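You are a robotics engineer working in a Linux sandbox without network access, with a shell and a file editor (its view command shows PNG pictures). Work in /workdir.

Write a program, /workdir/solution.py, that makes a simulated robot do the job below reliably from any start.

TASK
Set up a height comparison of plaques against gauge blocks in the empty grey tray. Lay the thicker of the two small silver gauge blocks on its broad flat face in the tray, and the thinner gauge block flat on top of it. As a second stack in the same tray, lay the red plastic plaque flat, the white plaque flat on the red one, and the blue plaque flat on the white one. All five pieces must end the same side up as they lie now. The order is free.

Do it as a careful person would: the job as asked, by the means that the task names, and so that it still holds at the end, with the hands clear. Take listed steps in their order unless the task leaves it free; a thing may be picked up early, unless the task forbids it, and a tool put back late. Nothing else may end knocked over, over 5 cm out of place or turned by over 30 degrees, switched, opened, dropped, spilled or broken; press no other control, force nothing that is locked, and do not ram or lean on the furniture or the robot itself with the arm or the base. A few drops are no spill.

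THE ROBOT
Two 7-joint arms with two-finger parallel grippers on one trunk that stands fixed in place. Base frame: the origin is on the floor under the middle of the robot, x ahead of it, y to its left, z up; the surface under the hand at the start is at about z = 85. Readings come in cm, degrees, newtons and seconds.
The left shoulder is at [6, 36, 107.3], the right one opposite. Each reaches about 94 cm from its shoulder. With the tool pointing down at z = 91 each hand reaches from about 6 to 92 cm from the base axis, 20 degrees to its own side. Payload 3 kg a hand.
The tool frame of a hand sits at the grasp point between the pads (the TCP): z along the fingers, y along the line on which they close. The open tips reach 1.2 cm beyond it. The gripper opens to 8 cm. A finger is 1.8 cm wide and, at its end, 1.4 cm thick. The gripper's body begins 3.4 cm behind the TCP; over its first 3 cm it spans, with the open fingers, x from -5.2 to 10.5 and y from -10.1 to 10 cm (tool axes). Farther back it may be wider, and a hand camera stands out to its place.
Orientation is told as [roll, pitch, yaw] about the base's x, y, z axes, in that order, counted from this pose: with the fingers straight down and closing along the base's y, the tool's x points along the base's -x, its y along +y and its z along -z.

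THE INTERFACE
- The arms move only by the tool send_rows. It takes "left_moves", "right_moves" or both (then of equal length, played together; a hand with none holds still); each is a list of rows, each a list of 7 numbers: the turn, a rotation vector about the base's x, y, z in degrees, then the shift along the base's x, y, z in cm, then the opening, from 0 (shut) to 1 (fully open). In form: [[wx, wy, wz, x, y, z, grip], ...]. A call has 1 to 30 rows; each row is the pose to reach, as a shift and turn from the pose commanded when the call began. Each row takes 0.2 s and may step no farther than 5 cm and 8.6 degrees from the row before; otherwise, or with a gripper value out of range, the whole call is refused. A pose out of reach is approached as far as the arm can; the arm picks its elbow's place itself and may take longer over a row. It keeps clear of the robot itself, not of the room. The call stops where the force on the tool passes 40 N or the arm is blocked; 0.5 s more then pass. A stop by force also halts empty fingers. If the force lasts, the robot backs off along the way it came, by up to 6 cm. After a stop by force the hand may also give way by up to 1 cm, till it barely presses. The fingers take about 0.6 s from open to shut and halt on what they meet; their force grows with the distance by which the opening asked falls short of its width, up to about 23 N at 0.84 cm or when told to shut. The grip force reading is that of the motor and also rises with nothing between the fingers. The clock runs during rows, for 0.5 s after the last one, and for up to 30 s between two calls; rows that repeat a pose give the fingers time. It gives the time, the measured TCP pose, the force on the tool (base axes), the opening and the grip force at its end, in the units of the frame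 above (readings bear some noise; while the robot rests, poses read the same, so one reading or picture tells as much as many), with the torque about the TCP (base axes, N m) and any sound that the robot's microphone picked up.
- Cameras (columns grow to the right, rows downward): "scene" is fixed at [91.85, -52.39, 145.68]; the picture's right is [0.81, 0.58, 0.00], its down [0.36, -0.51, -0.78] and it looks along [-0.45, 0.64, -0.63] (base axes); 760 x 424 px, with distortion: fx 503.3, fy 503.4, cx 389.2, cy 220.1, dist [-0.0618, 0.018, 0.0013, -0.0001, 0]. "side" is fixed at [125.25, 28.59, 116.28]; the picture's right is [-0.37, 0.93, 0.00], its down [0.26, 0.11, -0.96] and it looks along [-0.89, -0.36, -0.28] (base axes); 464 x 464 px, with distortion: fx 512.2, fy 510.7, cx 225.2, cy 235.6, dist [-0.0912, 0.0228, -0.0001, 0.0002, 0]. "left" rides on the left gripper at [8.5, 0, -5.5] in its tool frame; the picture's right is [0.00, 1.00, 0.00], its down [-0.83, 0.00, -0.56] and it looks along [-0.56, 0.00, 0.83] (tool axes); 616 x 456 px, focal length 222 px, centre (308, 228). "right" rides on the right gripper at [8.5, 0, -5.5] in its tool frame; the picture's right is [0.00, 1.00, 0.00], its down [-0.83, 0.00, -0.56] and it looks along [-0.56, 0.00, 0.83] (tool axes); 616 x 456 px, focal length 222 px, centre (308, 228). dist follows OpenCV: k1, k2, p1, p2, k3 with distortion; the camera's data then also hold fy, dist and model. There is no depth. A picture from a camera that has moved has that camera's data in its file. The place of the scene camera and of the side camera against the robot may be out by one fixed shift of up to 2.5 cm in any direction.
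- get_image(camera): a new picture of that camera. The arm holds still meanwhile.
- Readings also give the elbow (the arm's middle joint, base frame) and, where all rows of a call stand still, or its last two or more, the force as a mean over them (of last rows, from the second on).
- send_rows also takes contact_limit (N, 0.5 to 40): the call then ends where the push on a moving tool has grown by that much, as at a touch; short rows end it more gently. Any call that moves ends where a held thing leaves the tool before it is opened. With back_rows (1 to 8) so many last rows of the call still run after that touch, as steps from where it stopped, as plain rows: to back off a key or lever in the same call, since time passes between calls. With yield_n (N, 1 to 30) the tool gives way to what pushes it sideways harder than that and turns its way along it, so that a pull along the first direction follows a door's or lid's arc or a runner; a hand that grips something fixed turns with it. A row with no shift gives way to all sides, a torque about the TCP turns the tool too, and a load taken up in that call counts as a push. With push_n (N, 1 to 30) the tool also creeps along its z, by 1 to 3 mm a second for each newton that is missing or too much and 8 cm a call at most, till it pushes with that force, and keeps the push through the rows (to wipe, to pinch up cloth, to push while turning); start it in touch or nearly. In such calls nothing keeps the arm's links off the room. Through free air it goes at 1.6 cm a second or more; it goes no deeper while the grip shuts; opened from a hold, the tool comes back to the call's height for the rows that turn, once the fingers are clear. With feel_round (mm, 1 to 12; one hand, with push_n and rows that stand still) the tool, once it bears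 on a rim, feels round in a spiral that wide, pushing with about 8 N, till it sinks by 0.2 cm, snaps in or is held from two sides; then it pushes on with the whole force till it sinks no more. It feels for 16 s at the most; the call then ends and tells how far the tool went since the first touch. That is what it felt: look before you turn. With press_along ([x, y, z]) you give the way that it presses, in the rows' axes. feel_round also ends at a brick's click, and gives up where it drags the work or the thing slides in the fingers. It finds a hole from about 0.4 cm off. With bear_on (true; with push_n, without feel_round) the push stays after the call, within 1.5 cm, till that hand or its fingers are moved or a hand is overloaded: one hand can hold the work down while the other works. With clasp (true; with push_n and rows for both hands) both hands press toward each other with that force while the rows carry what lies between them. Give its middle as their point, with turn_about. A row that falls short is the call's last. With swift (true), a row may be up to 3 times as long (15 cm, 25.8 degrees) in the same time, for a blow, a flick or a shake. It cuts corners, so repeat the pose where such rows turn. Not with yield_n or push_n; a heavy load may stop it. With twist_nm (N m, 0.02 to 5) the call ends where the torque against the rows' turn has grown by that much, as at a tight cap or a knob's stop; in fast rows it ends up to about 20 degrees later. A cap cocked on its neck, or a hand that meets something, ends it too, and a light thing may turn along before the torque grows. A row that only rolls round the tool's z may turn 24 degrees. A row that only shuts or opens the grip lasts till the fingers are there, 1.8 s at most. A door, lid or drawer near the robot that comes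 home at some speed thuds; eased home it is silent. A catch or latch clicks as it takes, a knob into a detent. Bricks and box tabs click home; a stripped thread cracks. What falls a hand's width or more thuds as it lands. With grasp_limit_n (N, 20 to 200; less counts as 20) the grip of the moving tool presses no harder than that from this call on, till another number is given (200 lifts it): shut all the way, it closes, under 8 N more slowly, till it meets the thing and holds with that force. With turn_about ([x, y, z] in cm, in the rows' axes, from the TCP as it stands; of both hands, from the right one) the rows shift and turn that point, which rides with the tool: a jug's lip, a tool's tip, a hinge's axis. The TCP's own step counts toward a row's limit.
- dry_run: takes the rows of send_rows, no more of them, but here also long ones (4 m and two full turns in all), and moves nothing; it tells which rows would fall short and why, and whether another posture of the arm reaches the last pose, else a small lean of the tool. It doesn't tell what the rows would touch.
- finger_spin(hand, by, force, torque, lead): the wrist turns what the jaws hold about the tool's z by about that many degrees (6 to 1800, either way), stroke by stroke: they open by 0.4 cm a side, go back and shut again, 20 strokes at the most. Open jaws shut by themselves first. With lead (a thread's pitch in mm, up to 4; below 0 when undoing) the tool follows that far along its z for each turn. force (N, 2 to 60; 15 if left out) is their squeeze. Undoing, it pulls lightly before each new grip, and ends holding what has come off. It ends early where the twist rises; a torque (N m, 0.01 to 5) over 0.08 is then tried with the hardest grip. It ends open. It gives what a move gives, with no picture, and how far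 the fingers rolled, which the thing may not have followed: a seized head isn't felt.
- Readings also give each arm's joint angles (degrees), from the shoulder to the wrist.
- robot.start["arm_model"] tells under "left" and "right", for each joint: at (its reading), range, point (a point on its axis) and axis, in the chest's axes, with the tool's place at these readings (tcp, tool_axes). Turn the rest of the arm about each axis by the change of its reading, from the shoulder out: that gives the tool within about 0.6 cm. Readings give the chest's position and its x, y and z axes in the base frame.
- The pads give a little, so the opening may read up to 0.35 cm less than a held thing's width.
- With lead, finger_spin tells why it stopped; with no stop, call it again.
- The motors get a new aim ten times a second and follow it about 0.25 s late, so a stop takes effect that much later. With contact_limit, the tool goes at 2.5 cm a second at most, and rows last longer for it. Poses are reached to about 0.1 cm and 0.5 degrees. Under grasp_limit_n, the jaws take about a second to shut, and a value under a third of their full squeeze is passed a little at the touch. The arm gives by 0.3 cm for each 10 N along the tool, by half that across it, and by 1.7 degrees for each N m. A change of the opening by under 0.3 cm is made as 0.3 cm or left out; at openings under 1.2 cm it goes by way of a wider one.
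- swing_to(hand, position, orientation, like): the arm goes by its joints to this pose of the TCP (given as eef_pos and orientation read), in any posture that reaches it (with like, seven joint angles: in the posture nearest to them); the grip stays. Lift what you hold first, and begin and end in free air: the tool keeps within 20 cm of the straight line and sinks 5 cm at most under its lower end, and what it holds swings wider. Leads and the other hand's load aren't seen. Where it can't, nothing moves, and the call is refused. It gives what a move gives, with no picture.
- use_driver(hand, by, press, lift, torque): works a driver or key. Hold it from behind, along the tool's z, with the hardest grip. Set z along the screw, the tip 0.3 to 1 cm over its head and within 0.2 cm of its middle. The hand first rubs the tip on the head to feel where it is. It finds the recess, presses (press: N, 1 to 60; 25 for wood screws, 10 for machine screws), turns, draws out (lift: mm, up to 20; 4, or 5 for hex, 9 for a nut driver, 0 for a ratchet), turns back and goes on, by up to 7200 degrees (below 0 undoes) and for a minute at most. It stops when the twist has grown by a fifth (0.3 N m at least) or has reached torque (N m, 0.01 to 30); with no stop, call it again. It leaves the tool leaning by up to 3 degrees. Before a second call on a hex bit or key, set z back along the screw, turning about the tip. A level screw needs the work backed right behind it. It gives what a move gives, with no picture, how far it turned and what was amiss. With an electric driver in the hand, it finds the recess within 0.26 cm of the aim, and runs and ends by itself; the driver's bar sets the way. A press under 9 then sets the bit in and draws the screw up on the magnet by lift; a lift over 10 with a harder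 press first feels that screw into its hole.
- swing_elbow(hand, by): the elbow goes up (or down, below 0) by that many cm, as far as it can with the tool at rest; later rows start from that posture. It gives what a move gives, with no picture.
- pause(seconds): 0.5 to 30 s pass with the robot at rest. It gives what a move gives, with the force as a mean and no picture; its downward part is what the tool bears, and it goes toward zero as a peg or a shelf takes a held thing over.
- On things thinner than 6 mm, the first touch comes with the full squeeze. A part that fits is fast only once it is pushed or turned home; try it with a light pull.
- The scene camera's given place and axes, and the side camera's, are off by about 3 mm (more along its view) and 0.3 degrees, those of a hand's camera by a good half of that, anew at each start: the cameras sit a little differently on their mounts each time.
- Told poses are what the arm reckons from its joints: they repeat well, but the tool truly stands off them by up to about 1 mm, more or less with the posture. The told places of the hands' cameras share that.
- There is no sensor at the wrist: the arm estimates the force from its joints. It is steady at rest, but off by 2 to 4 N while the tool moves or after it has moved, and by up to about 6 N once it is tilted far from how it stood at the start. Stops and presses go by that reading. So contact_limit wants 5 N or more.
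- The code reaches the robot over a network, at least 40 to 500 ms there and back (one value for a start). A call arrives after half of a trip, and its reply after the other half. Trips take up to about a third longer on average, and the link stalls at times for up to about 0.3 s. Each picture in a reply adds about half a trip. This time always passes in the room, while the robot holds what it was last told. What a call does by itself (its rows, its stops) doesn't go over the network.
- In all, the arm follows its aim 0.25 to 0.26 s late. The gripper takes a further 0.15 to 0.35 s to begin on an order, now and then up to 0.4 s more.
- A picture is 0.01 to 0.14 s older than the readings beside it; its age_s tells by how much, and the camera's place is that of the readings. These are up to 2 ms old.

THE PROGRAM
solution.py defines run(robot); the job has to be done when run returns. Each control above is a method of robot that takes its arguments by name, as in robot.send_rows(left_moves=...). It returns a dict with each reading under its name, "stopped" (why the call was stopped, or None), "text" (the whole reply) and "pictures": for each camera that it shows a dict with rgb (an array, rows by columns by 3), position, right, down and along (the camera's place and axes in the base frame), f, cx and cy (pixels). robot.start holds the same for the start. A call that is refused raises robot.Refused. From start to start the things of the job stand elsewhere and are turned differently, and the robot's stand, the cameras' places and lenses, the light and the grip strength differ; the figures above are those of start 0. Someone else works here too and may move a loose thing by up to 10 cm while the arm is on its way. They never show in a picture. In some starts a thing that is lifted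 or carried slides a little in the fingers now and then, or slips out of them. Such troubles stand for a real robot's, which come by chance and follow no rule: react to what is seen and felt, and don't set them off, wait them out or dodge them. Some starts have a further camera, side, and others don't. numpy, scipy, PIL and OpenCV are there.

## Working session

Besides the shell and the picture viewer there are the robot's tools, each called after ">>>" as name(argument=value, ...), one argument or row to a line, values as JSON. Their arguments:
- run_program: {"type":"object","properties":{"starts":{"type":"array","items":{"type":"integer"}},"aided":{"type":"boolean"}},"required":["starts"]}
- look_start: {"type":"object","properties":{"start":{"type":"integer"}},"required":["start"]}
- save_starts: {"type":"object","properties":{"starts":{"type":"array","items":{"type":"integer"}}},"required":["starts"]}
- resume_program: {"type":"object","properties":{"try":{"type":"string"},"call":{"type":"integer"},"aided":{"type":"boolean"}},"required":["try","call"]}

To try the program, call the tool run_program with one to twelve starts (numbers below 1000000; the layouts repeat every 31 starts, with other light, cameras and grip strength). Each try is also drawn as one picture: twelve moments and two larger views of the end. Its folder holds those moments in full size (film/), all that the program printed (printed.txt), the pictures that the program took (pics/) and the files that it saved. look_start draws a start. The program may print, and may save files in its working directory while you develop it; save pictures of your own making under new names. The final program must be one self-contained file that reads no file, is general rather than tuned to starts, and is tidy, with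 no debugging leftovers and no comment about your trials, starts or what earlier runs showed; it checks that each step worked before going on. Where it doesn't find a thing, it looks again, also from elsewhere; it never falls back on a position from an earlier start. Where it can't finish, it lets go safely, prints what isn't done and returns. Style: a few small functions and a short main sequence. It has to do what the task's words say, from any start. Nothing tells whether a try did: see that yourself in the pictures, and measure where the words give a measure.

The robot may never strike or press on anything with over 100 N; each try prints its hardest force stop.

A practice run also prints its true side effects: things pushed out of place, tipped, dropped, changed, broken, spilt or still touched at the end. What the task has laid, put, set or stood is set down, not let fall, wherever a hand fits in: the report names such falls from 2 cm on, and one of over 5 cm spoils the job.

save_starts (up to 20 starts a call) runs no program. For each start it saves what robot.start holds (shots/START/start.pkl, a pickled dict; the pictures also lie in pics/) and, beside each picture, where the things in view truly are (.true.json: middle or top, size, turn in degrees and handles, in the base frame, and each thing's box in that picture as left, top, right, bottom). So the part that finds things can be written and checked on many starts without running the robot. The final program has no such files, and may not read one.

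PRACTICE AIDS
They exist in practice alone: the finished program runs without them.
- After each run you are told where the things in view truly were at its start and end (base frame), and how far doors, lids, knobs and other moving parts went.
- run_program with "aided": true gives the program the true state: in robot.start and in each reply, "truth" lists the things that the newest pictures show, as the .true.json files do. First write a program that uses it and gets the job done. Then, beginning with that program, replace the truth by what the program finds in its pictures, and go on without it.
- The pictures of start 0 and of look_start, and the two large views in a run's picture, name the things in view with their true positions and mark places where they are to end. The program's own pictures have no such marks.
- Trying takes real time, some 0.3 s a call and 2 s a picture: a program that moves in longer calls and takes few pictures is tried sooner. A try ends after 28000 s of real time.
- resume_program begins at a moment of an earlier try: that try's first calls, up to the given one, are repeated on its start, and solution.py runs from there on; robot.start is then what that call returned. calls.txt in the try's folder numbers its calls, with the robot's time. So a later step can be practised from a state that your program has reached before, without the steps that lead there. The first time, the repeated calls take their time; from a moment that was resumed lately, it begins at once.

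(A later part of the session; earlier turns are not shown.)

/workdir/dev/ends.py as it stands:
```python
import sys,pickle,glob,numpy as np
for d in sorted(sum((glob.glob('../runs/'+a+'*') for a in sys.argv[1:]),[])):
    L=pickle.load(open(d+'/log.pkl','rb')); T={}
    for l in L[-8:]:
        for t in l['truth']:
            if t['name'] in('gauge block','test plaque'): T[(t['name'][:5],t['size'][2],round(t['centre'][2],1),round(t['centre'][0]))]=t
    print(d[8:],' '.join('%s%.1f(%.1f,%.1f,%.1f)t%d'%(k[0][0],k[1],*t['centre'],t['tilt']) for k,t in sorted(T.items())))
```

>>> run_program(
  starts=[0,1,4,8,13,18,23,27],
  aided=true,
)

```text
start 0: the program ran to its end; ended at 975 s after 497 calls; force stops 0; side effects: none; picture: runs/016_start0/film.png
truly, at the start (base frame, cm): gauge block middle [55.0, 0.4, 85.5], turned 26.0 degrees; tested sample tray top [76.4, -8.2, 85.4], turned 172.0 degrees; gauge block middle [53.1, -10.3, 85.2], turned 125.0 degrees; test plaque middle [63.7, -23.0, 85.2], turned -72.0 degrees; test plaque middle [77.2, 10.8, 85.2], turned 3.0 degrees; test plaque middle [66.0, 14.1, 85.2], turned -90.0 degrees; thickness gauge zero button middle [75.1, 38.4, 97.6], slid to -0.0 (shut 0.0, open 0.3); thickness gauge spindle middle [77.0, 40.0, 100.7], slid to -0.0 (shut 0.0, open 3.5); white door switch plunger middle [74.0, -23.8, 88.7], slid to -0.0 (shut 0.0, open 0.8); grey door switch plunger middle [74.1, -29.5, 88.7], slid to -0.0 (shut 0.0, open 0.8); door switch middle [74.0, -23.8, 86.7], turned -95.0 degrees; black door switch plunger middle [73.4, -36.1, 88.7], slid to -0.0 (shut 0.0, open 0.8); door switch middle [74.1, -29.5, 86.7], turned -85.0 degrees; door switch middle [73.4, -36.1,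 86.7], turned -91.0 degrees; sample tray middle [77.0, -29.9, 86.1], turned -90.0 degrees; second white door switch plunger middle [80.7, -23.9, 88.7], slid to -0.0 (shut 0.0, open 0.8)
truly, at the end (base frame, cm): gauge block middle [56.1, 1.9, 85.5], turned 90.0 degrees; tested sample tray top [76.4, -8.2, 85.4], turned 172.0 degrees; gauge block middle [55.8, 1.9, 86.2], turned 90.0 degrees; test plaque middle [71.3, -6.3, 85.6], turned -98.0 degrees; test plaque middle [71.5, -6.1, 86.1], turned -97.0 degrees; test plaque middle [71.4, -6.3, 86.6], turned -98.0 degrees; abrader power switch middle [53.2, 57.6, 91.1], turned to -7.0 degrees (shut -7.0, open 7.0); abrader rubs dial middle [51.5, 62.3, 90.9], turned to -0.0 degrees (shut 0.0, open 70.0); abrader supply reel middle [62.6, 64.5, 103.0], turned to 0.0 degrees (shut 0.0, open 360.0); thickness gauge spindle middle [77.0, 40.0, 100.7], slid to -0.0 (shut 0.0, open 3.5); black door switch plunger middle [73.4, -36.1, 88.7], slid to -0.0 (shut 0.0, open 0.8); abrader start button middle [51.3, 70.3, 90.1], slid to -0.0 (shut 0.0, open 0.3)
truly, parts that move: thickness gauge zero button slides from 0 (shut) to 3 (open) mm: -0 at the start, -0 to -0 on the way, -0 at the end; thickness gauge spindle slides from 0 (shut) to 35 (open) mm: -0 at the start, -0 to -0 on the way, -0 at the end; white door switch plunger slides from 0 (shut) to 8 (open) mm: -0 at the start, -0 to -0 on the way, -0 at the end; grey door switch plunger slides from 0 (shut) to 8 (open) mm: -0 at the start, -0 to -0 on the way, -0 at the end; black door switch plunger slides from 0 (shut) to 8 (open) mm: -0 at the start, -0 to -0 on the way, -0 at the end; second white door switch plunger slides from 0 (shut) to 8 (open) mm: -0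 at the start, -0 to -0 on the way, -0 at the end; abrader power switch turns from -7 (shut) to 7 (open) degrees: -7 at the start, -7 to -7 on the way, -7 at the end; abrader rubs dial turns from 0 (shut) to 70 (open) degrees: -0 at the start, -0 to -0 on the way, -0 at the end
Not seen in place: thick, thin

start 1: the program ran to its end; ended at 566 s after 296 calls; force stops 0; side effects: none; picture: runs/016_start1/film.png
truly, at the start (base frame, cm): gauge block middle [55.1, -3.7, 85.5], turned -71.0 degrees; tested sample tray top [76.1, -14.4, 85.4], turned 32.0 degrees; gauge block middle [56.9, -8.9, 85.2], turned 125.0 degrees; test plaque middle [56.5, -25.9, 85.2], turned 116.0 degrees; test plaque middle [70.9, 10.0, 85.2], turned -110.0 degrees; test plaque middle [60.8, 4.7, 85.2], turned 54.0 degrees; thickness gauge zero button middle [75.1, 38.4, 97.6], slid to -0.0 (shut 0.0, open 0.3); white door switch plunger middle [74.0, -36.7, 88.7], slid to -0.0 (shut 0.0, open 0.8); thickness gauge spindle middle [77.0, 40.0, 100.7], slid to -0.0 (shut 0.0, open 3.5); door switch middle [74.0, -36.7, 86.7], turned -95.0 degrees; thickness gauge on button middle [75.1, 41.6, 97.6], slid to -0.0 (shut 0.0, open 0.3); grey door switch plunger middle [74.1, -42.4, 88.7], slid to -0.0 (shut 0.0, open 0.8); door switch middle [74.1, -42.4, 86.7], turned -85.0 degrees; second white door switch plunger middle [80.7, -36.8, 88.7], slid to -0.0 (shut 0.0, open 0.8); sample tray middle [76.1, -14.4, 86.1], turned 32.0 degrees; door switch middle [80.7, -36.8, 86.7], turned -88.0 degrees
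truly, at the end (base frame, cm): gauge block middle [80.6, -15.6, 85.9], turned -59.0 degrees; tested sample tray top [76.1, -14.4, 85.4], turned 32.0 degrees; gauge block middle [80.9, -15.8, 86.6], turned -58.0 degrees; test plaque middle [71.0, -14.9, 85.6], turned 31.0 degrees; test plaque middle [71.2, -15.0, 86.1], turned -149.0 degrees; test plaque middle [71.3, -15.2, 86.6], turned 31.0 degrees; abrader power switch middle [53.2, 57.6, 91.1], turned to -7.0 degrees (shut -7.0, open 7.0); abrader rubs dial middle [51.5, 62.3, 90.9], turned to -0.0 degrees (shut 0.0, open 70.0); abrader supply reel middle [62.6, 64.5, 103.0], turned to 0.0 degrees (shut 0.0, open 360.0); abrader reset button middle [51.3, 66.5, 90.1], slid to -0.0 (shut 0.0, open 0.3); thickness gauge zero button middle [75.1, 38.4, 97.6], slid to -0.0 (shut 0.0, open 0.3); thickness gauge spindle middle [77.0, 40.0, 100.7], slid to -0.0 (shut 0.0, open 3.5); abrader start button middle [51.3, 70.3, 90.1], slid to -0.0 (shut 0.0, open 0.3); white door switch plunger middle [74.0, -36.7, 88.7], slid to -0.0 (shut 0.0, open 0.8)
truly, parts that move: thickness gauge zero button slides from 0 (shut) to 3 (open) mm: -0 at the start, -0 to -0 on the way, -0 at the end; white door switch plunger slides from 0 (shut) to 8 (open) mm: -0 at the start, -0 to -0 on the way, -0 at the end; thickness gauge spindle slides from 0 (shut) to 35 (open) mm: -0 at the start, -0 to -0 on the way, -0 at the end; thickness gauge on button slides from 0 (shut) to 3 (open) mm: -0 at the start, -0 to -0 on the way, -0 at the end; grey door switch plunger slides from 0 (shut) to 8 (open) mm: -0 at the start, -0 to -0 on the way, -0 at the end; second white door switch plunger slides from 0 (shut) to 8 (open) mm: -0 at the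 start, -0 to -0 on the way, -0 at the end; black door switch plunger slides from 0 (shut) to 8 (open) mm: -0 at the start, -0 to -0 on the way, -0 at the end; second grey door switch plunger slides from 0 (shut) to 8 (open) mm: -0 at the start, -0 to -0 on the way, -0 at the end
Both stacks are in place.

start 4: the program ran to its end; ended at 699 s after 367 calls; force stops 0; side effects: none; picture: runs/016_start4/film.png
truly, at the start (base frame, cm): gauge block middle [55.0, 8.7, 85.5], turned 57.0 degrees; tested sample tray top [75.9, -4.1, 85.4], turned 6.0 degrees; gauge block middle [49.8, -9.9, 85.2], turned 37.0 degrees; test plaque middle [50.3, -17.9, 85.2], turned 135.0 degrees; test plaque middle [76.1, 10.5, 85.2], turned 88.0 degrees; test plaque middle [64.8, 15.4, 85.2], turned 48.0 degrees; white door switch plunger middle [74.0, -26.8, 88.7], slid to -0.0 (shut 0.0, open 0.8); door switch middle [74.0, -26.8, 86.7], turned -95.0 degrees; grey door switch plunger middle [74.1, -32.5, 88.7], slid to -0.0 (shut 0.0, open 0.8); door switch middle [74.1, -32.5, 86.7], turned -85.0 degrees; thickness gauge zero button middle [75.1, 43.4, 97.6], slid to -0.0 (shut 0.0, open 0.3); door switch middle [73.4, -39.1, 86.7], turned -91.0 degrees; second white door switch plunger middle [80.7, -26.9, 88.7], slid to -0.0 (shut 0.0, open 0.8); sample tray middle [77.0, -32.9, 86.1], turned -90.0 degrees; thickness gauge spindle middle [77.0, 45.0, 100.7], slid to -0.0 (shut 0.0, open 3.5); sample tray middle [75.9, -4.1, 86.1], turned 6.0 degrees
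truly, at the end (base frame, cm): gauge block middle [76.2, -7.2, 85.9], turned 96.0 degrees; tested sample tray top [75.9, -4.1, 85.4], turned 6.0 degrees; gauge block middle [76.3, -7.1, 86.6], turned -86.0 degrees; test plaque middle [70.3, -3.1, 85.6], turned 95.0 degrees; test plaque middle [70.3, -3.2, 86.1], turned -84.0 degrees; test plaque middle [70.3, -3.2, 86.6], turned -85.0 degrees; life tester preset dial middle [48.9, -71.2, 108.5], turned to 0.0 degrees (shut 0.0, open 120.0); abrader power switch middle [53.2, 62.6, 91.1], turned to -7.0 degrees (shut -7.0, open 7.0); abrader rubs dial middle [51.5, 67.3, 90.9], turned to -0.0 degrees (shut 0.0, open 70.0); thickness gauge on button middle [75.1, 46.6, 97.6], slid to -0.0 (shut 0.0, open 0.3); thickness gauge spindle middle [77.0, 45.0, 100.7], slid to -0.0 (shut 0.0, open 3.5); black door switch plunger middle [73.4, -39.1, 88.7], slid to -0.0 (shut 0.0, open 0.8); abrader supply reel middle [62.6, 69.5, 103.0], turned to 0.0 degrees (shut 0.0, open 360.0); grey door switch plunger middle [74.1, -32.5, 88.7], slid to -0.0 (shut 0.0, open 0.8)
truly, parts that move: white door switch plunger slides from 0 (shut) to 8 (open) mm: -0 at the start, -0 to -0 on the way, -0 at the end; grey door switch plunger slides from 0 (shut) to 8 (open) mm: -0 at the start, -0 to -0 on the way, -0 at the end; thickness gauge zero button slides from 0 (shut) to 3 (open) mm: -0 at the start, -0 to -0 on the way, -0 at the end; second white door switch plunger slides from 0 (shut) to 8 (open) mm: -0 at the start, -0 to -0 on the way, -0 at the end; thickness gauge spindle slides from 0 (shut) to 35 (open) mm: -0 at the start, -0 to -0 on the way, -0 at the end; second grey door switch plunger slides from 0 (shut) to 8 (open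) mm: -0 at the start, -0 to -0 on the way, -0 at the end; life tester preset dial turns from 0 (shut) to 120 (open) degrees: 0 at the start, 0 to 0 on the way, 0 at the end; abrader power switch turns from -7 (shut) to 7 (open) degrees: -7 at the start, -7 to -7 on the way, -7 at the end
Both stacks are in place.

start 8: the program ran to its end; ended at 727 s after 394 calls; force stops 0; side effects: none; picture: runs/016_start8/film.png
truly, at the start (base frame, cm): gauge block middle [61.4, 8.8, 85.5], turned -154.0 degrees; tested sample tray top [80.1, 6.1, 85.4], turned -91.0 degrees; gauge block middle [61.9, 3.1, 85.2], turned -154.0 degrees; test plaque middle [50.3, -11.4, 85.2], turned -41.0 degrees; test plaque middle [74.1, 28.6, 85.2], turned 43.0 degrees; test plaque middle [65.1, 27.1, 85.2], turned 4.0 degrees; white door switch plunger middle [74.0, -13.7, 88.7], slid to -0.0 (shut 0.0, open 0.8); grey door switch plunger middle [74.1, -19.4, 88.7], slid to -0.0 (shut 0.0, open 0.8); door switch middle [74.0, -13.7, 86.7], turned -95.0 degrees; door switch middle [74.1, -19.4, 86.7], turned -85.0 degrees; black door switch plunger middle [73.4, -26.0, 88.7], slid to -0.0 (shut 0.0, open 0.8); second white door switch plunger middle [80.7, -13.8, 88.7], slid to -0.0 (shut 0.0, open 0.8); door switch middle [73.4, -26.0, 86.7], turned -91.0 degrees; second grey door switch plunger middle [80.4, -19.6, 88.7], slid to -0.0 (shut 0.0, open 0.8); sample tray middle [77.0, -19.8, 86.1], turned -90.0 degrees; door switch middle [80.7, -13.8, 86.7], turned -88.0 degrees
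truly, at the end (base frame, cm): gauge block middle [58.3, 2.1, 85.5], turned 91.0 degrees; tested sample tray top [80.1, 6.1, 85.4], turned -91.0 degrees; gauge block middle [73.8, 0.1, 86.6], turned 179.0 degrees; test plaque middle [77.8, 8.4, 85.6], turned -92.0 degrees; test plaque middle [77.8, 8.6, 86.1], turned -92.0 degrees; test plaque middle [77.9, 8.7, 86.6], turned -93.0 degrees; life tester preset dial middle [48.9, -66.2, 108.5], turned to 0.0 degrees (shut 0.0, open 120.0); abrader power switch middle [53.2, 67.6, 91.1], turned to -7.0 degrees (shut -7.0, open 7.0); life tester ram middle [54.1, -72.0, 101.2], slid to -0.0 (shut 0.0, open 6.0); thickness gauge zero button middle [75.1, 48.4, 97.6], slid to -0.0 (shut 0.0, open 0.3); thickness gauge on button middle [75.1, 51.6, 97.6], slid to -0.0 (shut 0.0, open 0.3); black door switch plunger middle [73.4, -26.0, 88.7], slid to -0.0 (shut 0.0, open 0.8)
truly, parts that move: white door switch plunger slides from 0 (shut) to 8 (open) mm: -0 at the start, -0 to -0 on the way, -0 at the end; grey door switch plunger slides from 0 (shut) to 8 (open) mm: -0 at the start, -0 to -0 on the way, -0 at the end; black door switch plunger slides from 0 (shut) to 8 (open) mm: -0 at the start, -0 to -0 on the way, -0 at the end; second white door switch plunger slides from 0 (shut) to 8 (open) mm: -0 at the start, -0 to -0 on the way, -0 at the end; second grey door switch plunger slides from 0 (shut) to 8 (open) mm: -0 at the start, -0 to -0 on the way, -0 at the end; life tester preset dial turns from 0 (shut) to 120 (open) degrees: 0 at the start, 0 to 0 on the way, 0 at the end; abrader power switch turns from -7 (shut) to 7 (open) degrees: -7 at the start, -7 to -7 on the way, -7 at the end; life tester ram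 slides from 0 (shut) to 60 (open) mm: -0 at the start, -0 to -0 on the way, -0 at the end
Not seen in place: thick, thin

start 13: the program ran to its end; ended at 593 s after 294 calls; force stops 0; side effects: none; picture: runs/016_start13/film.png
truly, at the start (base frame, cm): gauge block middle [47.7, 2.6, 85.5], turned -119.0 degrees; tested sample tray top [73.0, -8.9, 85.4], turned -167.0 degrees; gauge block middle [51.5, -13.3, 85.2], turned 71.0 degrees; test plaque middle [54.4, -21.6, 85.2], turned -166.0 degrees; test plaque middle [76.1, 9.1, 85.2], turned 28.0 degrees; test plaque middle [66.7, 13.0, 85.2], turned -55.0 degrees; white door switch plunger middle [74.0, -29.3, 88.7], slid to -0.0 (shut 0.0, open 0.8); grey door switch plunger middle [74.1, -35.0, 88.7], slid to -0.0 (shut 0.0, open 0.8); door switch middle [74.0, -29.3, 86.7], turned -95.0 degrees; door switch middle [74.1, -35.0, 86.7], turned -85.0 degrees; black door switch plunger middle [73.4, -41.6, 88.7], slid to -0.0 (shut 0.0, open 0.8); door switch middle [73.4, -41.6, 86.7], turned -91.0 degrees; sample tray middle [77.0, -35.4, 86.1], turned -90.0 degrees; thickness gauge spindle middle [77.0, 45.0, 100.7], slid to -0.0 (shut 0.0, open 3.5); second white door switch plunger middle [80.7, -29.4, 88.7], slid to -0.0 (shut 0.0, open 0.8); second grey door switch plunger middle [80.4, -35.2, 88.7], slid to -0.0 (shut 0.0, open 0.8)
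truly, at the end (base frame, cm): gauge block middle [67.6, -14.0, 85.9], turned -168.0 degrees; tested sample tray top [73.0, -9.0, 85.4], turned -167.0 degrees; gauge block middle [67.5, -14.2, 86.6], turned 13.0 degrees; test plaque middle [68.0, -7.6, 85.6], turned -168.0 degrees; test plaque middle [68.2, -7.7, 86.1], turned 13.0 degrees; test plaque middle [68.2, -7.9, 86.6], turned 14.0 degrees; abrader power switch middle [53.2, 62.6, 91.1], turned to -7.0 degrees (shut -7.0, open 7.0); abrader rubs dial middle [51.5, 67.3, 90.9], turned to -0.0 degrees (shut 0.0, open 70.0); thickness gauge on button middle [75.1, 46.6, 97.6], slid to -0.0 (shut 0.0, open 0.3); thickness gauge spindle middle [77.0, 45.0, 100.7], slid to -0.0 (shut 0.0, open 3.5); abrader supply reel middle [62.6, 69.5, 103.0], turned to 0.0 degrees (shut 0.0, open 360.0); black door switch plunger middle [73.4, -41.6, 88.7], slid to -0.0 (shut 0.0, open 0.8); grey door switch plunger middle [74.1, -35.0, 88.7], slid to -0.0 (shut 0.0, open 0.8); white door switch plunger middle [74.0, -29.3, 88.7], slid to -0.0 (shut 0.0, open 0.8)
truly, parts that move: white door switch plunger slides from 0 (shut) to 8 (open) mm: -0 at the start, -0 to -0 on the way, -0 at the end; grey door switch plunger slides from 0 (shut) to 8 (open) mm: -0 at the start, -0 to -0 on the way, -0 at the end; black door switch plunger slides from 0 (shut) to 8 (open) mm: -0 at the start, -0 to -0 on the way, -0 at the end; thickness gauge spindle slides from 0 (shut) to 35 (open) mm: -0 at the start, -0 to -0 on the way, -0 at the end; second white door switch plunger slides from 0 (shut) to 8 (open) mm: -0 at the start, -0 to -0 on the way, -0 at the end; second grey door switch plunger slides from 0 (shut) to 8 (open)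 mm: -0 at the start, -0 to -0 on the way, -0 at the end; abrader power switch turns from -7 (shut) to 7 (open) degrees: -7 at the start, -7 to -7 on the way, -7 at the end; abrader rubs dial turns from 0 (shut) to 70 (open) degrees: -0 at the start, -0 to -0 on the way, -0 at the end
Both stacks are in place.

start 18: the program ran to its end; ended at 842 s after 421 calls; force stops 0; side effects: none; picture: runs/016_start18/film.png
truly, at the start (base frame, cm): gauge block middle [49.8, 12.4, 85.5], turned -153.0 degrees; tested sample tray top [71.4, -6.5, 85.4], turned 12.0 degrees; gauge block middle [52.0, -2.4, 85.2], turned -143.0 degrees; test plaque middle [49.6, -18.0, 85.2], turned 68.0 degrees; test plaque middle [66.9, 14.4, 85.2], turned -130.0 degrees; test plaque middle [56.2, 15.0, 85.2], turned -90.0 degrees; white door switch plunger middle [64.2, -22.9, 88.7], slid to -0.0 (shut 0.0, open 0.8); grey door switch plunger middle [64.3, -28.6, 88.7], slid to -0.0 (shut 0.0, open 0.8); door switch middle [64.2, -22.9, 86.7], turned -95.0 degrees; door switch middle [64.3, -28.6, 86.7], turned -85.0 degrees; second white door switch plunger middle [70.9, -23.0, 88.7], slid to -0.0 (shut 0.0, open 0.8); black door switch plunger middle [63.6, -35.2, 88.7], slid to -0.0 (shut 0.0, open 0.8); second grey door switch plunger middle [70.6, -28.8, 88.7], slid to -0.0 (shut 0.0, open 0.8); door switch middle [70.9, -23.0, 86.7], turned -88.0 degrees; door switch middle [63.6, -35.2, 86.7], turned -91.0 degrees; sample tray middle [67.2, -29.0, 86.1], turned -90.0 degrees
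truly, at the end (base frame, cm): gauge block middle [66.1, -11.5, 85.9], turned 12.0 degrees; tested sample tray top [71.5, -6.6, 85.4], turned 12.0 degrees; gauge block middle [66.1, -11.6, 86.6], turned -169.0 degrees; test plaque middle [66.8, -5.2, 85.6], turned -168.0 degrees; test plaque middle [66.9, -5.3, 86.1], turned -168.0 degrees; test plaque middle [66.9, -5.2, 86.6], turned -169.0 degrees; black door switch plunger middle [63.6, -35.2, 88.7], slid to -0.0 (shut 0.0, open 0.8); abrader power switch middle [48.2, 62.6, 91.1], turned to -7.0 degrees (shut -7.0, open 7.0); grey door switch plunger middle [64.3, -28.6, 88.7], slid to -0.0 (shut 0.0, open 0.8); door switch middle [63.6, -35.2, 86.7], turned -91.0 degrees; thickness gauge zero button middle [70.1, 43.4, 97.6], slid to -0.0 (shut 0.0, open 0.3); door switch middle [64.3, -28.6, 86.7], turned -85.0 degrees; white door switch plunger middle [64.2, -22.9, 88.7], slid to -0.0 (shut 0.0, open 0.8); thickness gauge on button middle [70.1, 46.6, 97.6], slid to -0.0 (shut 0.0, open 0.3); thickness gauge spindle middle [72.0, 45.0, 100.7], slid to -0.0 (shut 0.0, open 3.5); door switch middle [64.2, -22.9, 86.7], turned -95.0 degrees
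truly, parts that move: white door switch plunger slides from 0 (shut) to 8 (open) mm: -0 at the start, -0 to -0 on the way, -0 at the end; grey door switch plunger slides from 0 (shut) to 8 (open) mm: -0 at the start, -0 to -0 on the way, -0 at the end; second white door switch plunger slides from 0 (shut) to 8 (open) mm: -0 at the start, -0 to -0 on the way, -0 at the end; black door switch plunger slides from 0 (shut) to 8 (open) mm: -0 at the start, -0 to -0 on the way, -0 at the end; second grey door switch plunger slides from 0 (shut) to 8 (open) mm: -0 at the start, -0 to -0 on the way, -0 at the end; abrader power switch turns from -7 (shut) to 7 (open) degrees: -7 at the start, -7 to -7 on the way, -7 at the end; thickness gauge spindle slides from 0 (shut) to 35 (open) mm: -0 at the start, -0 to -0 on the way, -0 at the end; abrader rubs dial turns from 0 (shut) to 70 (open) degrees: -0 at the start, -0 to -0 on the way, -0 at the end
Both stacks are in place.

start 23: the program ran to its end; ended at 677 s after 301 calls; force stops 0; side effects: none; picture: runs/016_start23/film.png
truly, at the start (base frame, cm): gauge block middle [49.2, 12.4, 85.5], turned 107.0 degrees; tested sample tray top [72.8, -0.9, 85.4], turned -81.0 degrees; gauge block middle [50.0, -2.1, 85.2], turned -133.0 degrees; test plaque middle [50.4, -14.1, 85.2], turned 134.0 degrees; test plaque middle [74.6, 24.1, 85.2], turned -104.0 degrees; test plaque middle [62.1, 20.3, 85.2], turned -133.0 degrees; thickness gauge zero button middle [75.1, 48.4, 97.6], slid to -0.0 (shut 0.0, open 0.3); thickness gauge spindle middle [77.0, 50.0, 100.7], slid to -0.0 (shut 0.0, open 3.5); white door switch plunger middle [74.0, -22.2, 88.7], slid to -0.0 (shut 0.0, open 0.8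); door switch middle [74.0, -22.2, 86.7], turned -95.0 degrees; grey door switch plunger middle [74.1, -27.9, 88.7], slid to -0.0 (shut 0.0, open 0.8); door switch middle [74.1, -27.9, 86.7], turned -85.0 degrees; sample tray middle [72.8, -0.9, 86.1], turned -81.0 degrees; thickness gauge middle [80.0, 50.0, 93.7], turned -90.0 degrees; black door switch plunger middle [73.4, -34.5, 88.7], slid to -0.0 (shut 0.0, open 0.8); second white door switch plunger middle [80.7, -22.3, 88.7], slid to -0.0 (shut 0.0, open 0.8)
truly, at the end (base frame, cm): gauge block middle [69.6, -4.8, 85.9], turned 98.0 degrees; tested sample tray top [72.8, -0.8, 85.4], turned -81.0 degrees; gauge block middle [68.9, -4.9, 86.6], turned -69.0 degrees; test plaque middle [69.7, 3.0, 85.6], turned 98.0 degrees; test plaque middle [69.8, 2.9, 86.1], turned 98.0 degrees; test plaque middle [69.8, 2.8, 86.6], turned 98.0 degrees; life tester preset dial middle [48.9, -66.2, 108.5], turned to 0.0 degrees (shut 0.0, open 120.0); abrader power switch middle [53.2, 67.6, 91.1], turned to -7.0 degrees (shut -7.0, open 7.0); life tester ram middle [54.1, -72.0, 101.2], slid to -0.0 (shut 0.0, open 6.0); black door switch plunger middle [73.4, -34.5, 88.7], slid to -0.0 (shut 0.0, open 0.8)
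truly, parts that move: thickness gauge zero button slides from 0 (shut) to 3 (open) mm: -0 at the start, -0 to -0 on the way, -0 at the end; thickness gauge spindle slides from 0 (shut) to 35 (open) mm: -0 at the start, -0 to -0 on the way, -0 at the end; white door switch plunger slides from 0 (shut) to 8 (open) mm: -0 at the start, -0 to -0 on the way, -0 at the end; grey door switch plunger slides from 0 (shut) to 8 (open) mm: -0 at the start, -0 to -0 on the way, -0 at the end; black door switch plunger slides from 0 (shut) to 8 (open) mm: -0 at the start, -0 to -0 on the way, -0 at the end; second white door switch plunger slides from 0 (shut) to 8 (open) mm: -0 at the start, -0 to -0 on the way, -0 at the end; life tester preset dial turns from 0 (shut) to 120 (open) degrees: 0 at the start, 0 to 0 on the way, 0 at the end; abrader power switch turns from -7 (shut) to 7 (open) degrees: -7 at the start, -7 to -7 on the way, -7 at the end
Both stacks are in place.

start 27: the program ran to its end; ended at 724 s after 353 calls; force stops 0; side effects: none; picture: runs/016_start27/film.png
truly, at the start (base frame, cm): gauge block middle [67.3, 7.7, 85.5], turned -94.0 degrees; tested sample tray top [82.0, -0.5, 85.4], turned -88.0 degrees; gauge block middle [57.0, 0.9, 85.2], turned 171.0 degrees; test plaque middle [53.9, -13.9, 85.2], turned -14.0 degrees; test plaque middle [79.8, 16.9, 85.2], turned 20.0 degrees; test plaque middle [69.5, 22.6, 85.2], turned 32.0 degrees; thickness gauge zero button middle [80.1, 43.4, 97.6], slid to -0.0 (shut 0.0, open 0.3); thickness gauge spindle middle [82.0, 45.0, 100.7], slid to -0.0 (shut 0.0, open 3.5); thickness gauge on button middle [80.1, 46.6, 97.6], slid to -0.0 (shut 0.0, open 0.3); white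 door switch plunger middle [79.0, -19.4, 88.7], slid to -0.0 (shut 0.0, open 0.8); door switch middle [79.0, -19.4, 86.7], turned -95.0 degrees; grey door switch plunger middle [79.1, -25.1, 88.7], slid to -0.0 (shut 0.0, open 0.8); door switch middle [79.1, -25.1, 86.7], turned -85.0 degrees; black door switch plunger middle [78.4, -31.7, 88.7], slid to -0.0 (shut 0.0, open 0.8); abrader power switch middle [58.2, 62.6, 91.1], turned to -7.0 degrees (shut -7.0, open 7.0); second white door switch plunger middle [85.7, -19.5, 88.7], slid to -0.0 (shut 0.0, open 0.8)
truly, at the end (base frame, cm): gauge block middle [78.0, 5.3, 85.9], turned -87.0 degrees; tested sample tray top [82.0, -0.5, 85.4], turned -88.0 degrees; gauge block middle [78.1, 4.9, 86.6], turned 90.0 degrees; test plaque middle [79.7, -5.2, 85.6], turned 93.0 degrees; test plaque middle [79.8, -5.3, 86.1], turned 94.0 degrees; test plaque middle [79.8, -5.5, 86.6], turned 95.0 degrees; life tester preset dial middle [53.9, -71.2, 108.5], turned to 0.0 degrees (shut 0.0, open 120.0); abrader power switch middle [58.2, 62.6, 91.1], turned to -7.0 degrees (shut -7.0, open 7.0)
truly, parts that move: thickness gauge zero button slides from 0 (shut) to 3 (open) mm: -0 at the start, -0 to -0 on the way, -0 at the end; thickness gauge spindle slides from 0 (shut) to 35 (open) mm: -0 at the start, -0 to -0 on the way, -0 at the end; thickness gauge on button slides from 0 (shut) to 3 (open) mm: -0 at the start, -0 to -0 on the way, -0 at the end; white door switch plunger slides from 0 (shut) to 8 (open) mm: -0 at the start, -0 to -0 on the way, -0 at the end; grey door switch plunger slides from 0 (shut) to 8 (open) mm: -0 at the start, -0 to -0 on the way, -0 at the end; black door switch plunger slides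 from 0 (shut) to 8 (open) mm: -0 at the start, -0 to -0 on the way, -0 at the end; abrader power switch turns from -7 (shut) to 7 (open) degrees: -7 at the start, -7 to -7 on the way, -7 at the end; second white door switch plunger slides from 0 (shut) to 8 (open) mm: -0 at the start, -0 to -0 on the way, -0 at the end
Both stacks are in place.
```

```bash
cd /workdir/dev && python3 ends.py 016; ./brief.sh ../runs/016_start{0,8,4,18,23,27,1,13} | grep -vE "^[0-9.]+ (red|white|blue) f0 .*low -?0\.[0-2][0-9]$" | cut -c1-200
```

```text
016_start0 g0.5(55.8,1.9,86.2)t0 g1.0(56.1,1.9,85.5)t180 t0.5(71.3,-6.3,85.6)t0 t0.5(71.5,-6.1,86.1)t0 t0.5(71.4,-6.3,86.6)t0
016_start1 g0.5(80.9,-15.8,86.6)t0 g1.0(80.6,-15.6,85.9)t0 t0.5(71.0,-14.9,85.6)t0 t0.5(71.2,-15.0,86.1)t0 t0.5(71.3,-15.2,86.6)t0
016_start13 g0.5(67.5,-14.2,86.6)t0 g1.0(67.6,-14.0,85.9)t0 t0.5(68.0,-7.6,85.6)t0 t0.5(68.2,-7.7,86.1)t0 t0.5(68.2,-7.9,86.6)t0
016_start18 g0.5(66.1,-11.6,86.6)t0 g1.0(66.1,-11.5,85.9)t0 t0.5(66.8,-5.2,85.6)t0 t0.5(66.9,-5.3,86.1)t0 t0.5(66.9,-5.2,86.6)t0
016_start23 g0.5(68.9,-4.9,86.6)t0 g1.0(69.6,-4.8,85.9)t0 t0.5(69.7,3.0,85.6)t0 t0.5(69.8,2.9,86.1)t0 t0.5(69.8,2.8,86.6)t0
016_start27 g0.5(78.1,4.9,86.6)t0 g1.0(78.0,5.3,85.9)t0 t0.5(79.7,-5.2,85.6)t0 t0.5(79.8,-5.3,86.1)t0 t0.5(79.8,-5.5,86.6)t0
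016_start4 g0.5(76.3,-7.1,86.6)t0 g1.0(76.2,-7.2,85.9)t180 t0.5(70.3,-3.1,85.6)t0 t0.5(70.3,-3.2,86.1)t0 t0.5(70.3,-3.2,86.6)t0
016_start8 g0.5(73.8,0.1,86.6)t33 g1.0(58.3,2.1,85.5)t180 t0.5(77.8,8.4,85.6)t0 t0.5(77.8,8.6,86.1)t0 t0.5(77.9,8.7,86.6)t0
== ../runs/016_start0
246.2 thick f0 right t0 a0.0 l0 : near s0.55/0.36 low 0.05 w1.93 <DELIBERATE DROP -1.5> w0.0 LAY-FAILED
311.7 thin f1 right t270 a0.3 l0 : near s0.71/0.21 low 0.00 w3.39 <DELIBERATE DROP -0.4> w0.0 LAY-FAILED
377.2 thin f2 left t270 a-0.6 l0 RELAY: low -0.45 <SLIDE [ 66.52 -11.5 ] [ 69.52 -11.5 ] [ 70.54 -11.56 87.56] [-3.5 2.5 4. ]>
      ! thin [71.3, -12.1, 86.6, 166.6, 0.0, 0.0] s0.53  [e4.54 a5 z87.7 t32]
      ! thick [67.7, -11.6, 86.6, 1.4, 0.0, 0.0] s0.44  [e3.58 a-14 z86.4 t180]
439.7 thin f3 right t180 a0.0 l0 RELAY: near s0.69/0.16 low 0.77 PICK-FAILED
      ! thin [71.3, -12.1, 86.7, 167.5, 0.0, 0.0] s0.52  [e4.54 a4 z87.7 t32]
      ! thick [67.6, -11.7, 86.6, 0.2, 0.0, 0.0] s0.45  [e3.59 a-13 z86.4 t180]
498.4 thin f4 right t180 a0.0 l0 RELAY: near s0.68/0.15 low 0.74 PICK-FAILED
      ! thin [71.4, -12.1, 86.6, 165.2, 0.0, 0.0] s0.54  [e4.59 a7 z87.7 t32]
      ! thick [67.5, -11.2, 86.8, -9.6, 4.6, -2.3] s0.42  [e3.77 a-3 z86.4 t180]
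557.0 thick f5 right t0 a0.5 l0 : low 0.91 <SLIDE [ 67.54 -11.23] [ 67.54 -11.23] [ 67.07 -10.62 88.58] [0.1 0.7 0.8]>
      ! thin [71.3, -12.1, 86.6, 166.7, 0.0, 0.0] s0.52  [e4.60 a5 z87.7 t32]
      ! thick [67.5, -10.9, 86.9, 176.9, 0.0, 0.0] s0.43  [e3.83 a-10 z86.4 t180]
612.1 thick f6 right t180 a0.0 l0 : near s0.37/0.72 low 0.50 w1.93 low 0.53
      ! thin [78.4, -12.2, 85.2, 172.7, 0.0, 0.0] s0.47  [e0.61 a0 z85.9 t0]
682.2 thin f0 right t270 a0.0 l0 : PICK-FAILED
735.1 thin f1 right t270 a0.6 l7 : near s0.39/0.13 low 0.02 w3.39 low 0.02
 799.6 SURVEY 13 8 missing {'thin'}
      ! thin [71.3, -12.1, 86.9, 167.0, 0.0, 0.0] s0.42  [e0.31 a1 z86.9 t0]
 834.5 SURVEY 14 16 missing
      ! thin [71.4, -12.2, 86.8, 167.6, 1.3, -12.6] s0.51  [e0.28 a0 z86.9 t0]
834.5 thin f0 right t270 a0.0 l0 RELAY: near s0.35/0.04 low -0.37 w3.44 low 0.58
 904.1 SURVEY 15 8 missing {'thick'}
      ! thick [71.2, -12.1, 86.6, 167.0, 0.0, 0.0] s0.07  [e20.60 a-77 z86.0 t180]
 936.0 SURVEY 16 16 missing {'thick'}
      ! thick [71.2, -12.1, 86.6, 167.0, 0.0, 0.0] s0.08  [e20.60 a-77 z86.0 t180]
 974.0 SURVEY 17 24 missing {'thick'}
      ! thick [71.2, -12.1, 86.6, 167.0, 0.0, 0.0] s0.09  [e20.60 a-77 z86.0 t180]
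== ../runs/016_start8
228.3 thick f0 right t0 a0.5 l0 : PICK-FAILED
277.0 thick f1 left t0 a0.5 l0 : near s0.73/0.27 low -0.05 w1.93 <DELIBERATE DROP 1.2> w0.0 LAY-FAILED <tray [80.01 6.09 87.2 88.32 0. 0. ] s0.61> <thin [61.85 3.18 85.52 25.9 0. 0. ] s0.78> <thick [ 
337.1 thick f2 right t180 a0.5 l0 : near s0.73/0.09 low -0.03 w1.93 low -0.03
405.3 thin f0 right t0 a0.5 l0 : near s0.72/0.16 low -0.03 w1.89 <DELIBERATE DROP -0.2> w0.0 LAY-FAILED
      ! thin [74.1, 0.1, 86.3, 83.2, 0.0, 0.0] s0.40  [e0.48 a-84 z87.9 t37]
467.0 thin f1 left t270 a-0.6 l0 : near s0.38/0.22 low -0.04 w3.43 low -1.05 w3.43 low -0.01 LAY-FAILED
      ! thin [74.0, 0.4, 86.4, 84.3, 0.0, 0.0] s0.35  [e0.62 a-85 z88.0 t38]
537.0 thin f2 right t270 a-0.3 l0 : low 0.79 <SLIDE [74.04 0.39] [74.04 0.39] [74.79 0.36 87.96] [ 1.4 0. -0.5]>
      ! thin [76.0, -0.0, 86.3, 87.3, -1.5, 5.0] s0.60  [e2.48 a-88 z88.0 t38]
      ! thick [73.6, 0.6, 86.6, 84.5, 0.0, 0.0] s0.41  [e2.47 a3 z86.4 t180]
590.9 thick f3 right t270 a-0.6 l0 RELAY: near s0.49/0.65 low -0.04 w3.43 low -0.01
 655.2 SURVEY 11 8 missing {'thick'}
      ! thin [58.2, 2.1, 86.0, 91.9, -1.9, -2.1] s0.79  [e15.68 a87 z87.7 t33]
      ! thick [56.0, 2.0, 86.0, 90.0, 0.0, 0.0] s0.24  [e2.30 a1 z86.0 t180]
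 687.9 SURVEY 12 16 missing {'thick'}
      ! thin [58.2, 2.2, 86.0, 91.5, 0.0, 0.0] s0.82  [e15.69 a87 z87.7 t33]
      ! thick [56.0, 2.0, 86.0, 90.0, 0.0, 0.0] s0.23  [e2.30 a1 z86.0 t180]
 726.3 SURVEY 13 24 missing {'thick'}
      ! thin [58.2, 2.1, 86.0, 91.5, -2.0, -1.3] s0.81  [e15.68 a88 z87.7 t33]
      ! thick [56.0, 2.0, 86.0, 90.0, 0.0, 0.0] s0.25  [e2.30 a1 z86.0 t180]
== ../runs/016_start4
172.1 blue f0 left t0 a0.0 l0 : PICK-FAILED
223.6 blue f1 left t0 a-1.1 l0 : near s0.73/0.16 low -0.01 w4.39 low -0.01
291.7 thick f0 right t0 a-0.5 l0 : near s0.72/0.14 low -0.02 w1.93 <DELIBERATE DROP 0.5> w0.0 LAY-FAILED <tray [75.86 -4.14 87.2 5.69 0. 0. ] s0.75> <thin [49.68 -9.81 85.62 37.66 0. 0. ] s0.82> <thic
354.2 thick f1 right t180 a-0.5 l0 : near s0.54/0.13 low -0.03 w1.93 low -0.03
423.9 thin f0 right t0 a0.5 l0 : near s0.74/0.19 low -0.04 w1.91 <DELIBERATE DROP 0.0> w0.0 LAY-FAILED
      ! thin [67.0, -8.7, 85.5, 23.2, 0.0, 0.0] s0.42  [e0.61 a-17 z87.8 t35]
483.6 thin f1 right t0 a-1.0 l0 : near s0.22/0.79 PICK-FAILED
      ! thin [67.0, -8.7, 85.3, 15.5, 0.0, 0.0] s0.40  [e0.60 a-10 z87.8 t35]
534.1 thin f2 right t0 a-0.5 l0 : low 1.01 <SLIDE [66.99 -8.7 ] [66.99 -8.7 ] [68.01 -8.56 88.18] [-0.4 -0.4 2.2]>
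      ! thin [67.1, -8.7, 85.2, 15.3, 0.0, 0.0] s0.38  [e0.57 a-9 z87.8 t34]
586.8 thin f3 right t0 a-0.5 l0 : PICK-FAILED
      ! thin [67.1, -8.7, 85.3, 15.7, 0.0, 0.0] s0.42  [e0.59 a-10 z87.8 t34]
633.6 thin f4 right t0 a-0.5 l0 : near s0.25/0.83 low -0.05 w1.96 low -0.02
== ../runs/016_start18
107.0 white f0 left t0 a0.0 l0 : PICK-FAILED
160.4 white f1 left t0 a-1.1 l0 : near s0.75/0.34 low -0.04 w4.4 low -0.02
231.2 blue f0 left t180 a0.0 l0 : near s0.74/0.08 low -0.03 w4.4 SLIP w0.0 LAY-FAILED
294.2 blue f1 right t0 a0.0 l0 : near s0.74/0.10 low -0.03 w4.4 low -0.03
366.2 thick f0 left t0 a0.0 l0 : near s0.72/0.09 low -0.04 w1.95 <DELIBERATE DROP 1.3> w1.9 SLIP LAY-FAILED
      ! thick [60.0, -12.8, 87.0, 10.7, -44.9, -2.1] s0.78  [e0.17 a1 z88.2 t45]
431.5 thick f1 left t0 a1.0 l0 RELAY: near s0.59/0.27 low -0.39 w1.95 SLIP w0.0 LAY-FAILED
491.1 thick f2 left t180 a0.5 l0 : near s0.71/0.24 low -0.05 w1.95 low -0.06
562.8 thin f0 right t0 a0.0 l0 : near s0.73/0.10 low -0.03 w1.9 <DELIBERATE DROP -0.4> w0.0 LAY-FAILED
      ! thin [63.5, -12.4, 87.1, 15.4, 30.9, 5.4] s0.60  [e0.36 a-3 z87.9 t36]
630.8 thin f1 left t0 a-1.0 l0 RELAY: near s0.44/0.22 low -0.34 w1.95 low 0.82
700.2 thick f0 right t180 a0.0 l0 : near s0.66/0.15 low -0.02 w1.95 low 0.22
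771.0 thin f0 right t0 a0.0 l0 : near s0.70/0.18 low -0.02 w1.9 low -0.03
== ../runs/016_start23
277.7 thick f0 left t180 a0.0 l0 : near s0.73/0.09 low -0.01 w1.92 <DELIBERATE DROP 0.1> w1.9 low 0.76 LAY-FAILED
362.0 thick f1 left t180 a-0.5 l0 : near s0.72/0.12 low -0.02 w1.92 low -0.03
      ! thick [69.7, -4.9, 86.2, 100.4, 0.0, 0.0] s0.42 IN [e0.15 a-2 z86.4 t0]
445.1 thin f0 left t0 a0.0 l0 : near s0.73/0.26 low -0.02 w1.89 <DELIBERATE DROP -0.4> w0.0 LAY-FAILED
      ! thick [69.7, -4.9, 86.2, 100.5, 0.0, 0.0] s0.38 IN [e0.16 a-3 z86.4 t0]
522.4 thin f1 left t0 a-1.0 l0 RELAY: near s0.28/0.11 low 0.08 w1.89 low -0.01
      ! thick [68.9, -5.0, 85.6, 110.3, 0.0, 0.0] s0.35 IN [e0.73 a-12 z86.4 t0]
596.6 thin f0 left t270 a0.3 l0 : near s0.73/0.06 low -0.05 w3.39 low -0.04
      ! thick [68.9, -5.0, 85.6, 110.3, 0.0, 0.0] covered IN [e0.73 a-12 z86.4 t0]
== ../runs/016_start27
35.4 red f0 right t180 a2.0 l0 : PICK-FAILED
88.0 red f1 right t180 a1.1 l0 : near s0.65/0.20 low -0.05 w4.4 low -0.05
446.3 thick f0 left t180 a0.0 l0 : near s0.71/0.49 low -0.05 w1.94 <DELIBERATE DROP -1.6> w0.0 LAY-FAILED
      ! thick [75.8, 5.2, 86.4, 3.2, 0.0, 0.0] s0.42  [e0.29 a-1 z86.4 t0]
514.8 thick f1 left t0 a-0.5 l0 : near s0.61/0.46 low -0.06 w1.94 low -0.06
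584.9 thin f0 left t180 a0.0 l0 : near s0.72/0.21 low -0.04 w1.89 <DELIBERATE DROP 1.5> w0.0 LAY-FAILED
652.8 thin f1 left t180 a0.5 l0 : near s0.63/0.18 low -0.06 w1.89 low -0.04
== ../runs/016_start1
243.6 thick f0 right t0 a0.0 l0 : near s0.73/0.15 low -0.09 w1.93 SLIP w0.0 LAY-FAILED
304.6 thick f1 right t0 a1.0 l0 : near s0.67/0.12 low -0.11 w1.93 SLIP <DELIBERATE DROP 3.0> w0.0 LAY-FAILED
364.2 thick f2 right t0 a0.0 l0 : near s0.72/0.12 low -0.10 w1.93 low -0.12
430.1 thin f0 right t0 a0.0 l0 : near s0.72/0.19 low -0.12 w1.88 <DELIBERATE DROP 0.4> w0.0 LAY-FAILED
499.8 thin f1 right t0 a0.5 l0 : near s0.61/0.24 low -0.11 w1.88 low -0.14
== ../runs/016_start13
255.1 thick f0 right t0 a0.0 l0 : near s0.73/0.13 low -0.03 w1.93 <DELIBERATE DROP -2.0> w0.0 LAY-FAILED
322.9 thick f1 right t0 a-0.5 l0 : near s0.60/0.22 low -0.05 w1.93 low -0.06
386.9 thin f0 right t0 a0.0 l0 : near s0.73/0.15 low -0.05 w1.89 <DELIBERATE DROP -1.3> w0.0 LAY-FAILED
      ! thin [64.5, -15.0, 87.4, 12.2, 17.9, -1.9] s0.69  [e0.16 a1 z87.9 t18]
      ! thick [67.7, -14.2, 86.6, 12.1, 7.1, -6.1] s0.62 IN [e0.24 a-0 z86.4 t0]
454.8 thin f1 left t0 a-1.0 l0 RELAY: near s0.54/0.13 low -0.41 w1.92 low 0.11
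524.1 thin f0 right t0 a0.0 l0 : near s0.65/0.13 low -0.06 w1.89 low -0.04
```

```bash
cd /workdir/dev && sed -n 18,60p rec.py; grep -hE "^ *[0-9.]+ +(thick|thin) \[.* IN " ../runs/0{09,12,13,14,16}*/log.txt | grep -v covered | awk '{for(i=1;i<=NF;i++) if($i ~ /^s0/) print $2, substr($i,2)}' | sort -k2 -n | awk '{printf "%s:%s ", $1, $2}'; echo; grep -E "SURVEY|thick|thin" ../runs/016_start23/log.txt | tail -32 | cut -c1-150
```

```text
    R=Rotation.from_euler('xyz',l['ori'],degrees=True).as_matrix()@np.diag([-1,1,-1])
    return View(l['pic'],[p@R.T+l['tcp'] for p in parts(l['width'])])
def surveys(L):
    out={}
    for l in L:
        if l['tag']=='survey': out.setdefault(l['count'],[]).append(l)
    return list(out.values())
def tile(ims,cols,out='/tmp/m.png'):
    while len(ims)%cols: ims.append(ims[0]*0)
    cv2.imwrite(out,np.vstack([np.hstack(ims[i:i+cols]) for i in range(0,len(ims),cols)])[...,::-1])
def label(im,t):
    im=np.ascontiguousarray(im); cv2.putText(im,t,(3,14),0,.5,(255,255,0),1); return im
thick:0.35 thick:0.38 thick:0.42 thick:0.45 thin:0.46 thick:0.47 thick:0.48 thick:0.49 thick:0.50 thick:0.50 thick:0.52 thick:0.53 thick:0.53 thick:0.54 thin:0.54 thin:0.54 thin:0.54 thick:0.55 thick:0.55 thick:0.56 thin:0.56 thick:0.57 thick:0.57 thick:0.58 thick:0.58 thick:0.59 thick:0.59 thick:0.59 thick:0.60 thick:0.61 thin:0.61 thick:0.62 thick:0.62 thick:0.62 thin:0.62 thick:0.64 thick:0.64 thin:0.64 thick:0.65 thick:0.65 thick:0.65 thick:0.65 thick:0.65 thick:0.65 thin:0.65 thick:0.66 thick:0.66 thick:0.66 thin:0.66 thick:0.67 thick:0.67 thin:0.67 thick:0.68 thick:0.68 thick:0.68 thick:0.68 thin:0.68 thin:0.68 thin:0.68 thin:0.68 thick:0.69 thin:0.69 thick:0.71 thick:0.72 thin:0.72 thin:0.77 
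  42.7 SURVEY 1 8 missing 
  42.7     thin [50.17 -1.99 85.31 46.44  0.    0.  ] s0.69  [e0.21 a1 z85.5 t0]
  42.7     thick [ 49.13  12.44  85.94 106.88   0.     0.  ] s0.84  [e0.08 a0 z86.0 t0]
 119.7 SURVEY 2 8 missing 
 119.7     thin [50.08 -2.1  85.36 46.88  1.06  1.72] s0.74  [e0.08 a0 z85.5 t0]
 119.7     thick [ 49.12  12.46  85.97 107.12   0.     0.  ] s0.82  [e0.10 a-0 z86.0 t0]
 200.1 SURVEY 3 8 missing 
 200.1     thin [50.22 -1.94 85.33 46.71  0.    0.  ] s0.67  [e0.27 a0 z85.5 t0]
 200.1     thick [ 49.14  12.45  85.96 106.79   0.     0.  ] s0.84  [e0.08 a0 z86.0 t0]
 277.7 SURVEY 4 8 missing 
 277.7     thin [50.18 -2.01 85.32 45.99  0.35  0.17] s0.69  [e0.20 a1 z85.5 t0]
 277.7     thick [ 49.13  12.45  85.95 106.79   0.     0.  ] s0.83  [e0.09 a0 z86.0 t0]
 277.7 PLAN thick 0 ('left', Grip(turn=180, ahead=0.0, lean=0), array([69.64, -4.59, 86.4 , 98.65,  0.  ,  0.  ]), '')
 362.0 SURVEY 5 8 missing 
 362.0     thin [50.2  -1.96 85.32 46.27  0.    0.  ] s0.67  [e0.25 a1 z85.5 t0]
 362.0     thick [ 49.01  12.5   85.94 106.97   0.81  -2.59] s0.82  [e0.14 a0 z86.0 t0]
 362.0 PLAN thick 1 ('left', Grip(turn=180, ahead=-0.525, lean=0), array([69.64, -4.63, 86.4 , 98.6 ,  0.  ,  0.  ]), '')
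 445.1 SURVEY 6 8 missing 
 445.1     thin [50.15 -1.98 85.3  45.97  0.    0.  ] s0.68  [e0.19 a1 z85.5 t0]
 445.1     thick [ 69.68  -4.93  86.23 100.36   0.     0.  ] s0.42 IN [e0.15 a-2 z86.4 t0]
 445.1 PLAN thin 0 ('left', Grip(turn=0, ahead=0.0, lean=0), array([ 69.68,  -4.93,  86.9 , 280.36,   0.  ,   0.  ]), '')
 522.4 SURVEY 7 8 missing 
 522.4     thin [65.65 -5.53 87.59  8.08  0.    0.  ] s0.56  [e0.06 a-0 z87.7 t0]
 522.4     thick [ 69.67  -4.94  86.18 100.53   0.     0.  ] s0.38 IN [e0.16 a-3 z86.4 t0]
 522.4 PLAN thin 1 ('left', Grip(turn=0, ahead=-0.9800000000000001, lean=0), array([56. ,  2. , 85.5,  0. ,  0. ,  0. ]), 'RELAY')
 596.6 SURVEY 8 8 missing 
 596.6     thin [56.06  2.01 85.39 -0.98  0.85 -0.87] s0.75  [e0.06 a1 z85.5 t0]
 596.6     thick [ 68.9   -5.01  85.6  110.28   0.     0.  ] s0.35 IN [e0.73 a-12 z86.4 t0]
 596.6 PLAN thin 0 ('left', Grip(turn=270, ahead=0.3, lean=0), array([ 68.9 ,  -5.01,  86.9 , 110.28,   0.  ,   0.  ]), '')
 675.8 SURVEY 9 8 missing 
 675.8     thin [ 68.91  -5.01  86.77 110.67   0.     0.  ] s0.54 IN [e0.11 a0 z86.9 t0]
 675.8     thick [ 68.9   -5.01  85.6  110.28   0.     0.  ] covered IN [e0.73 a-12 z86.4 t0]
```

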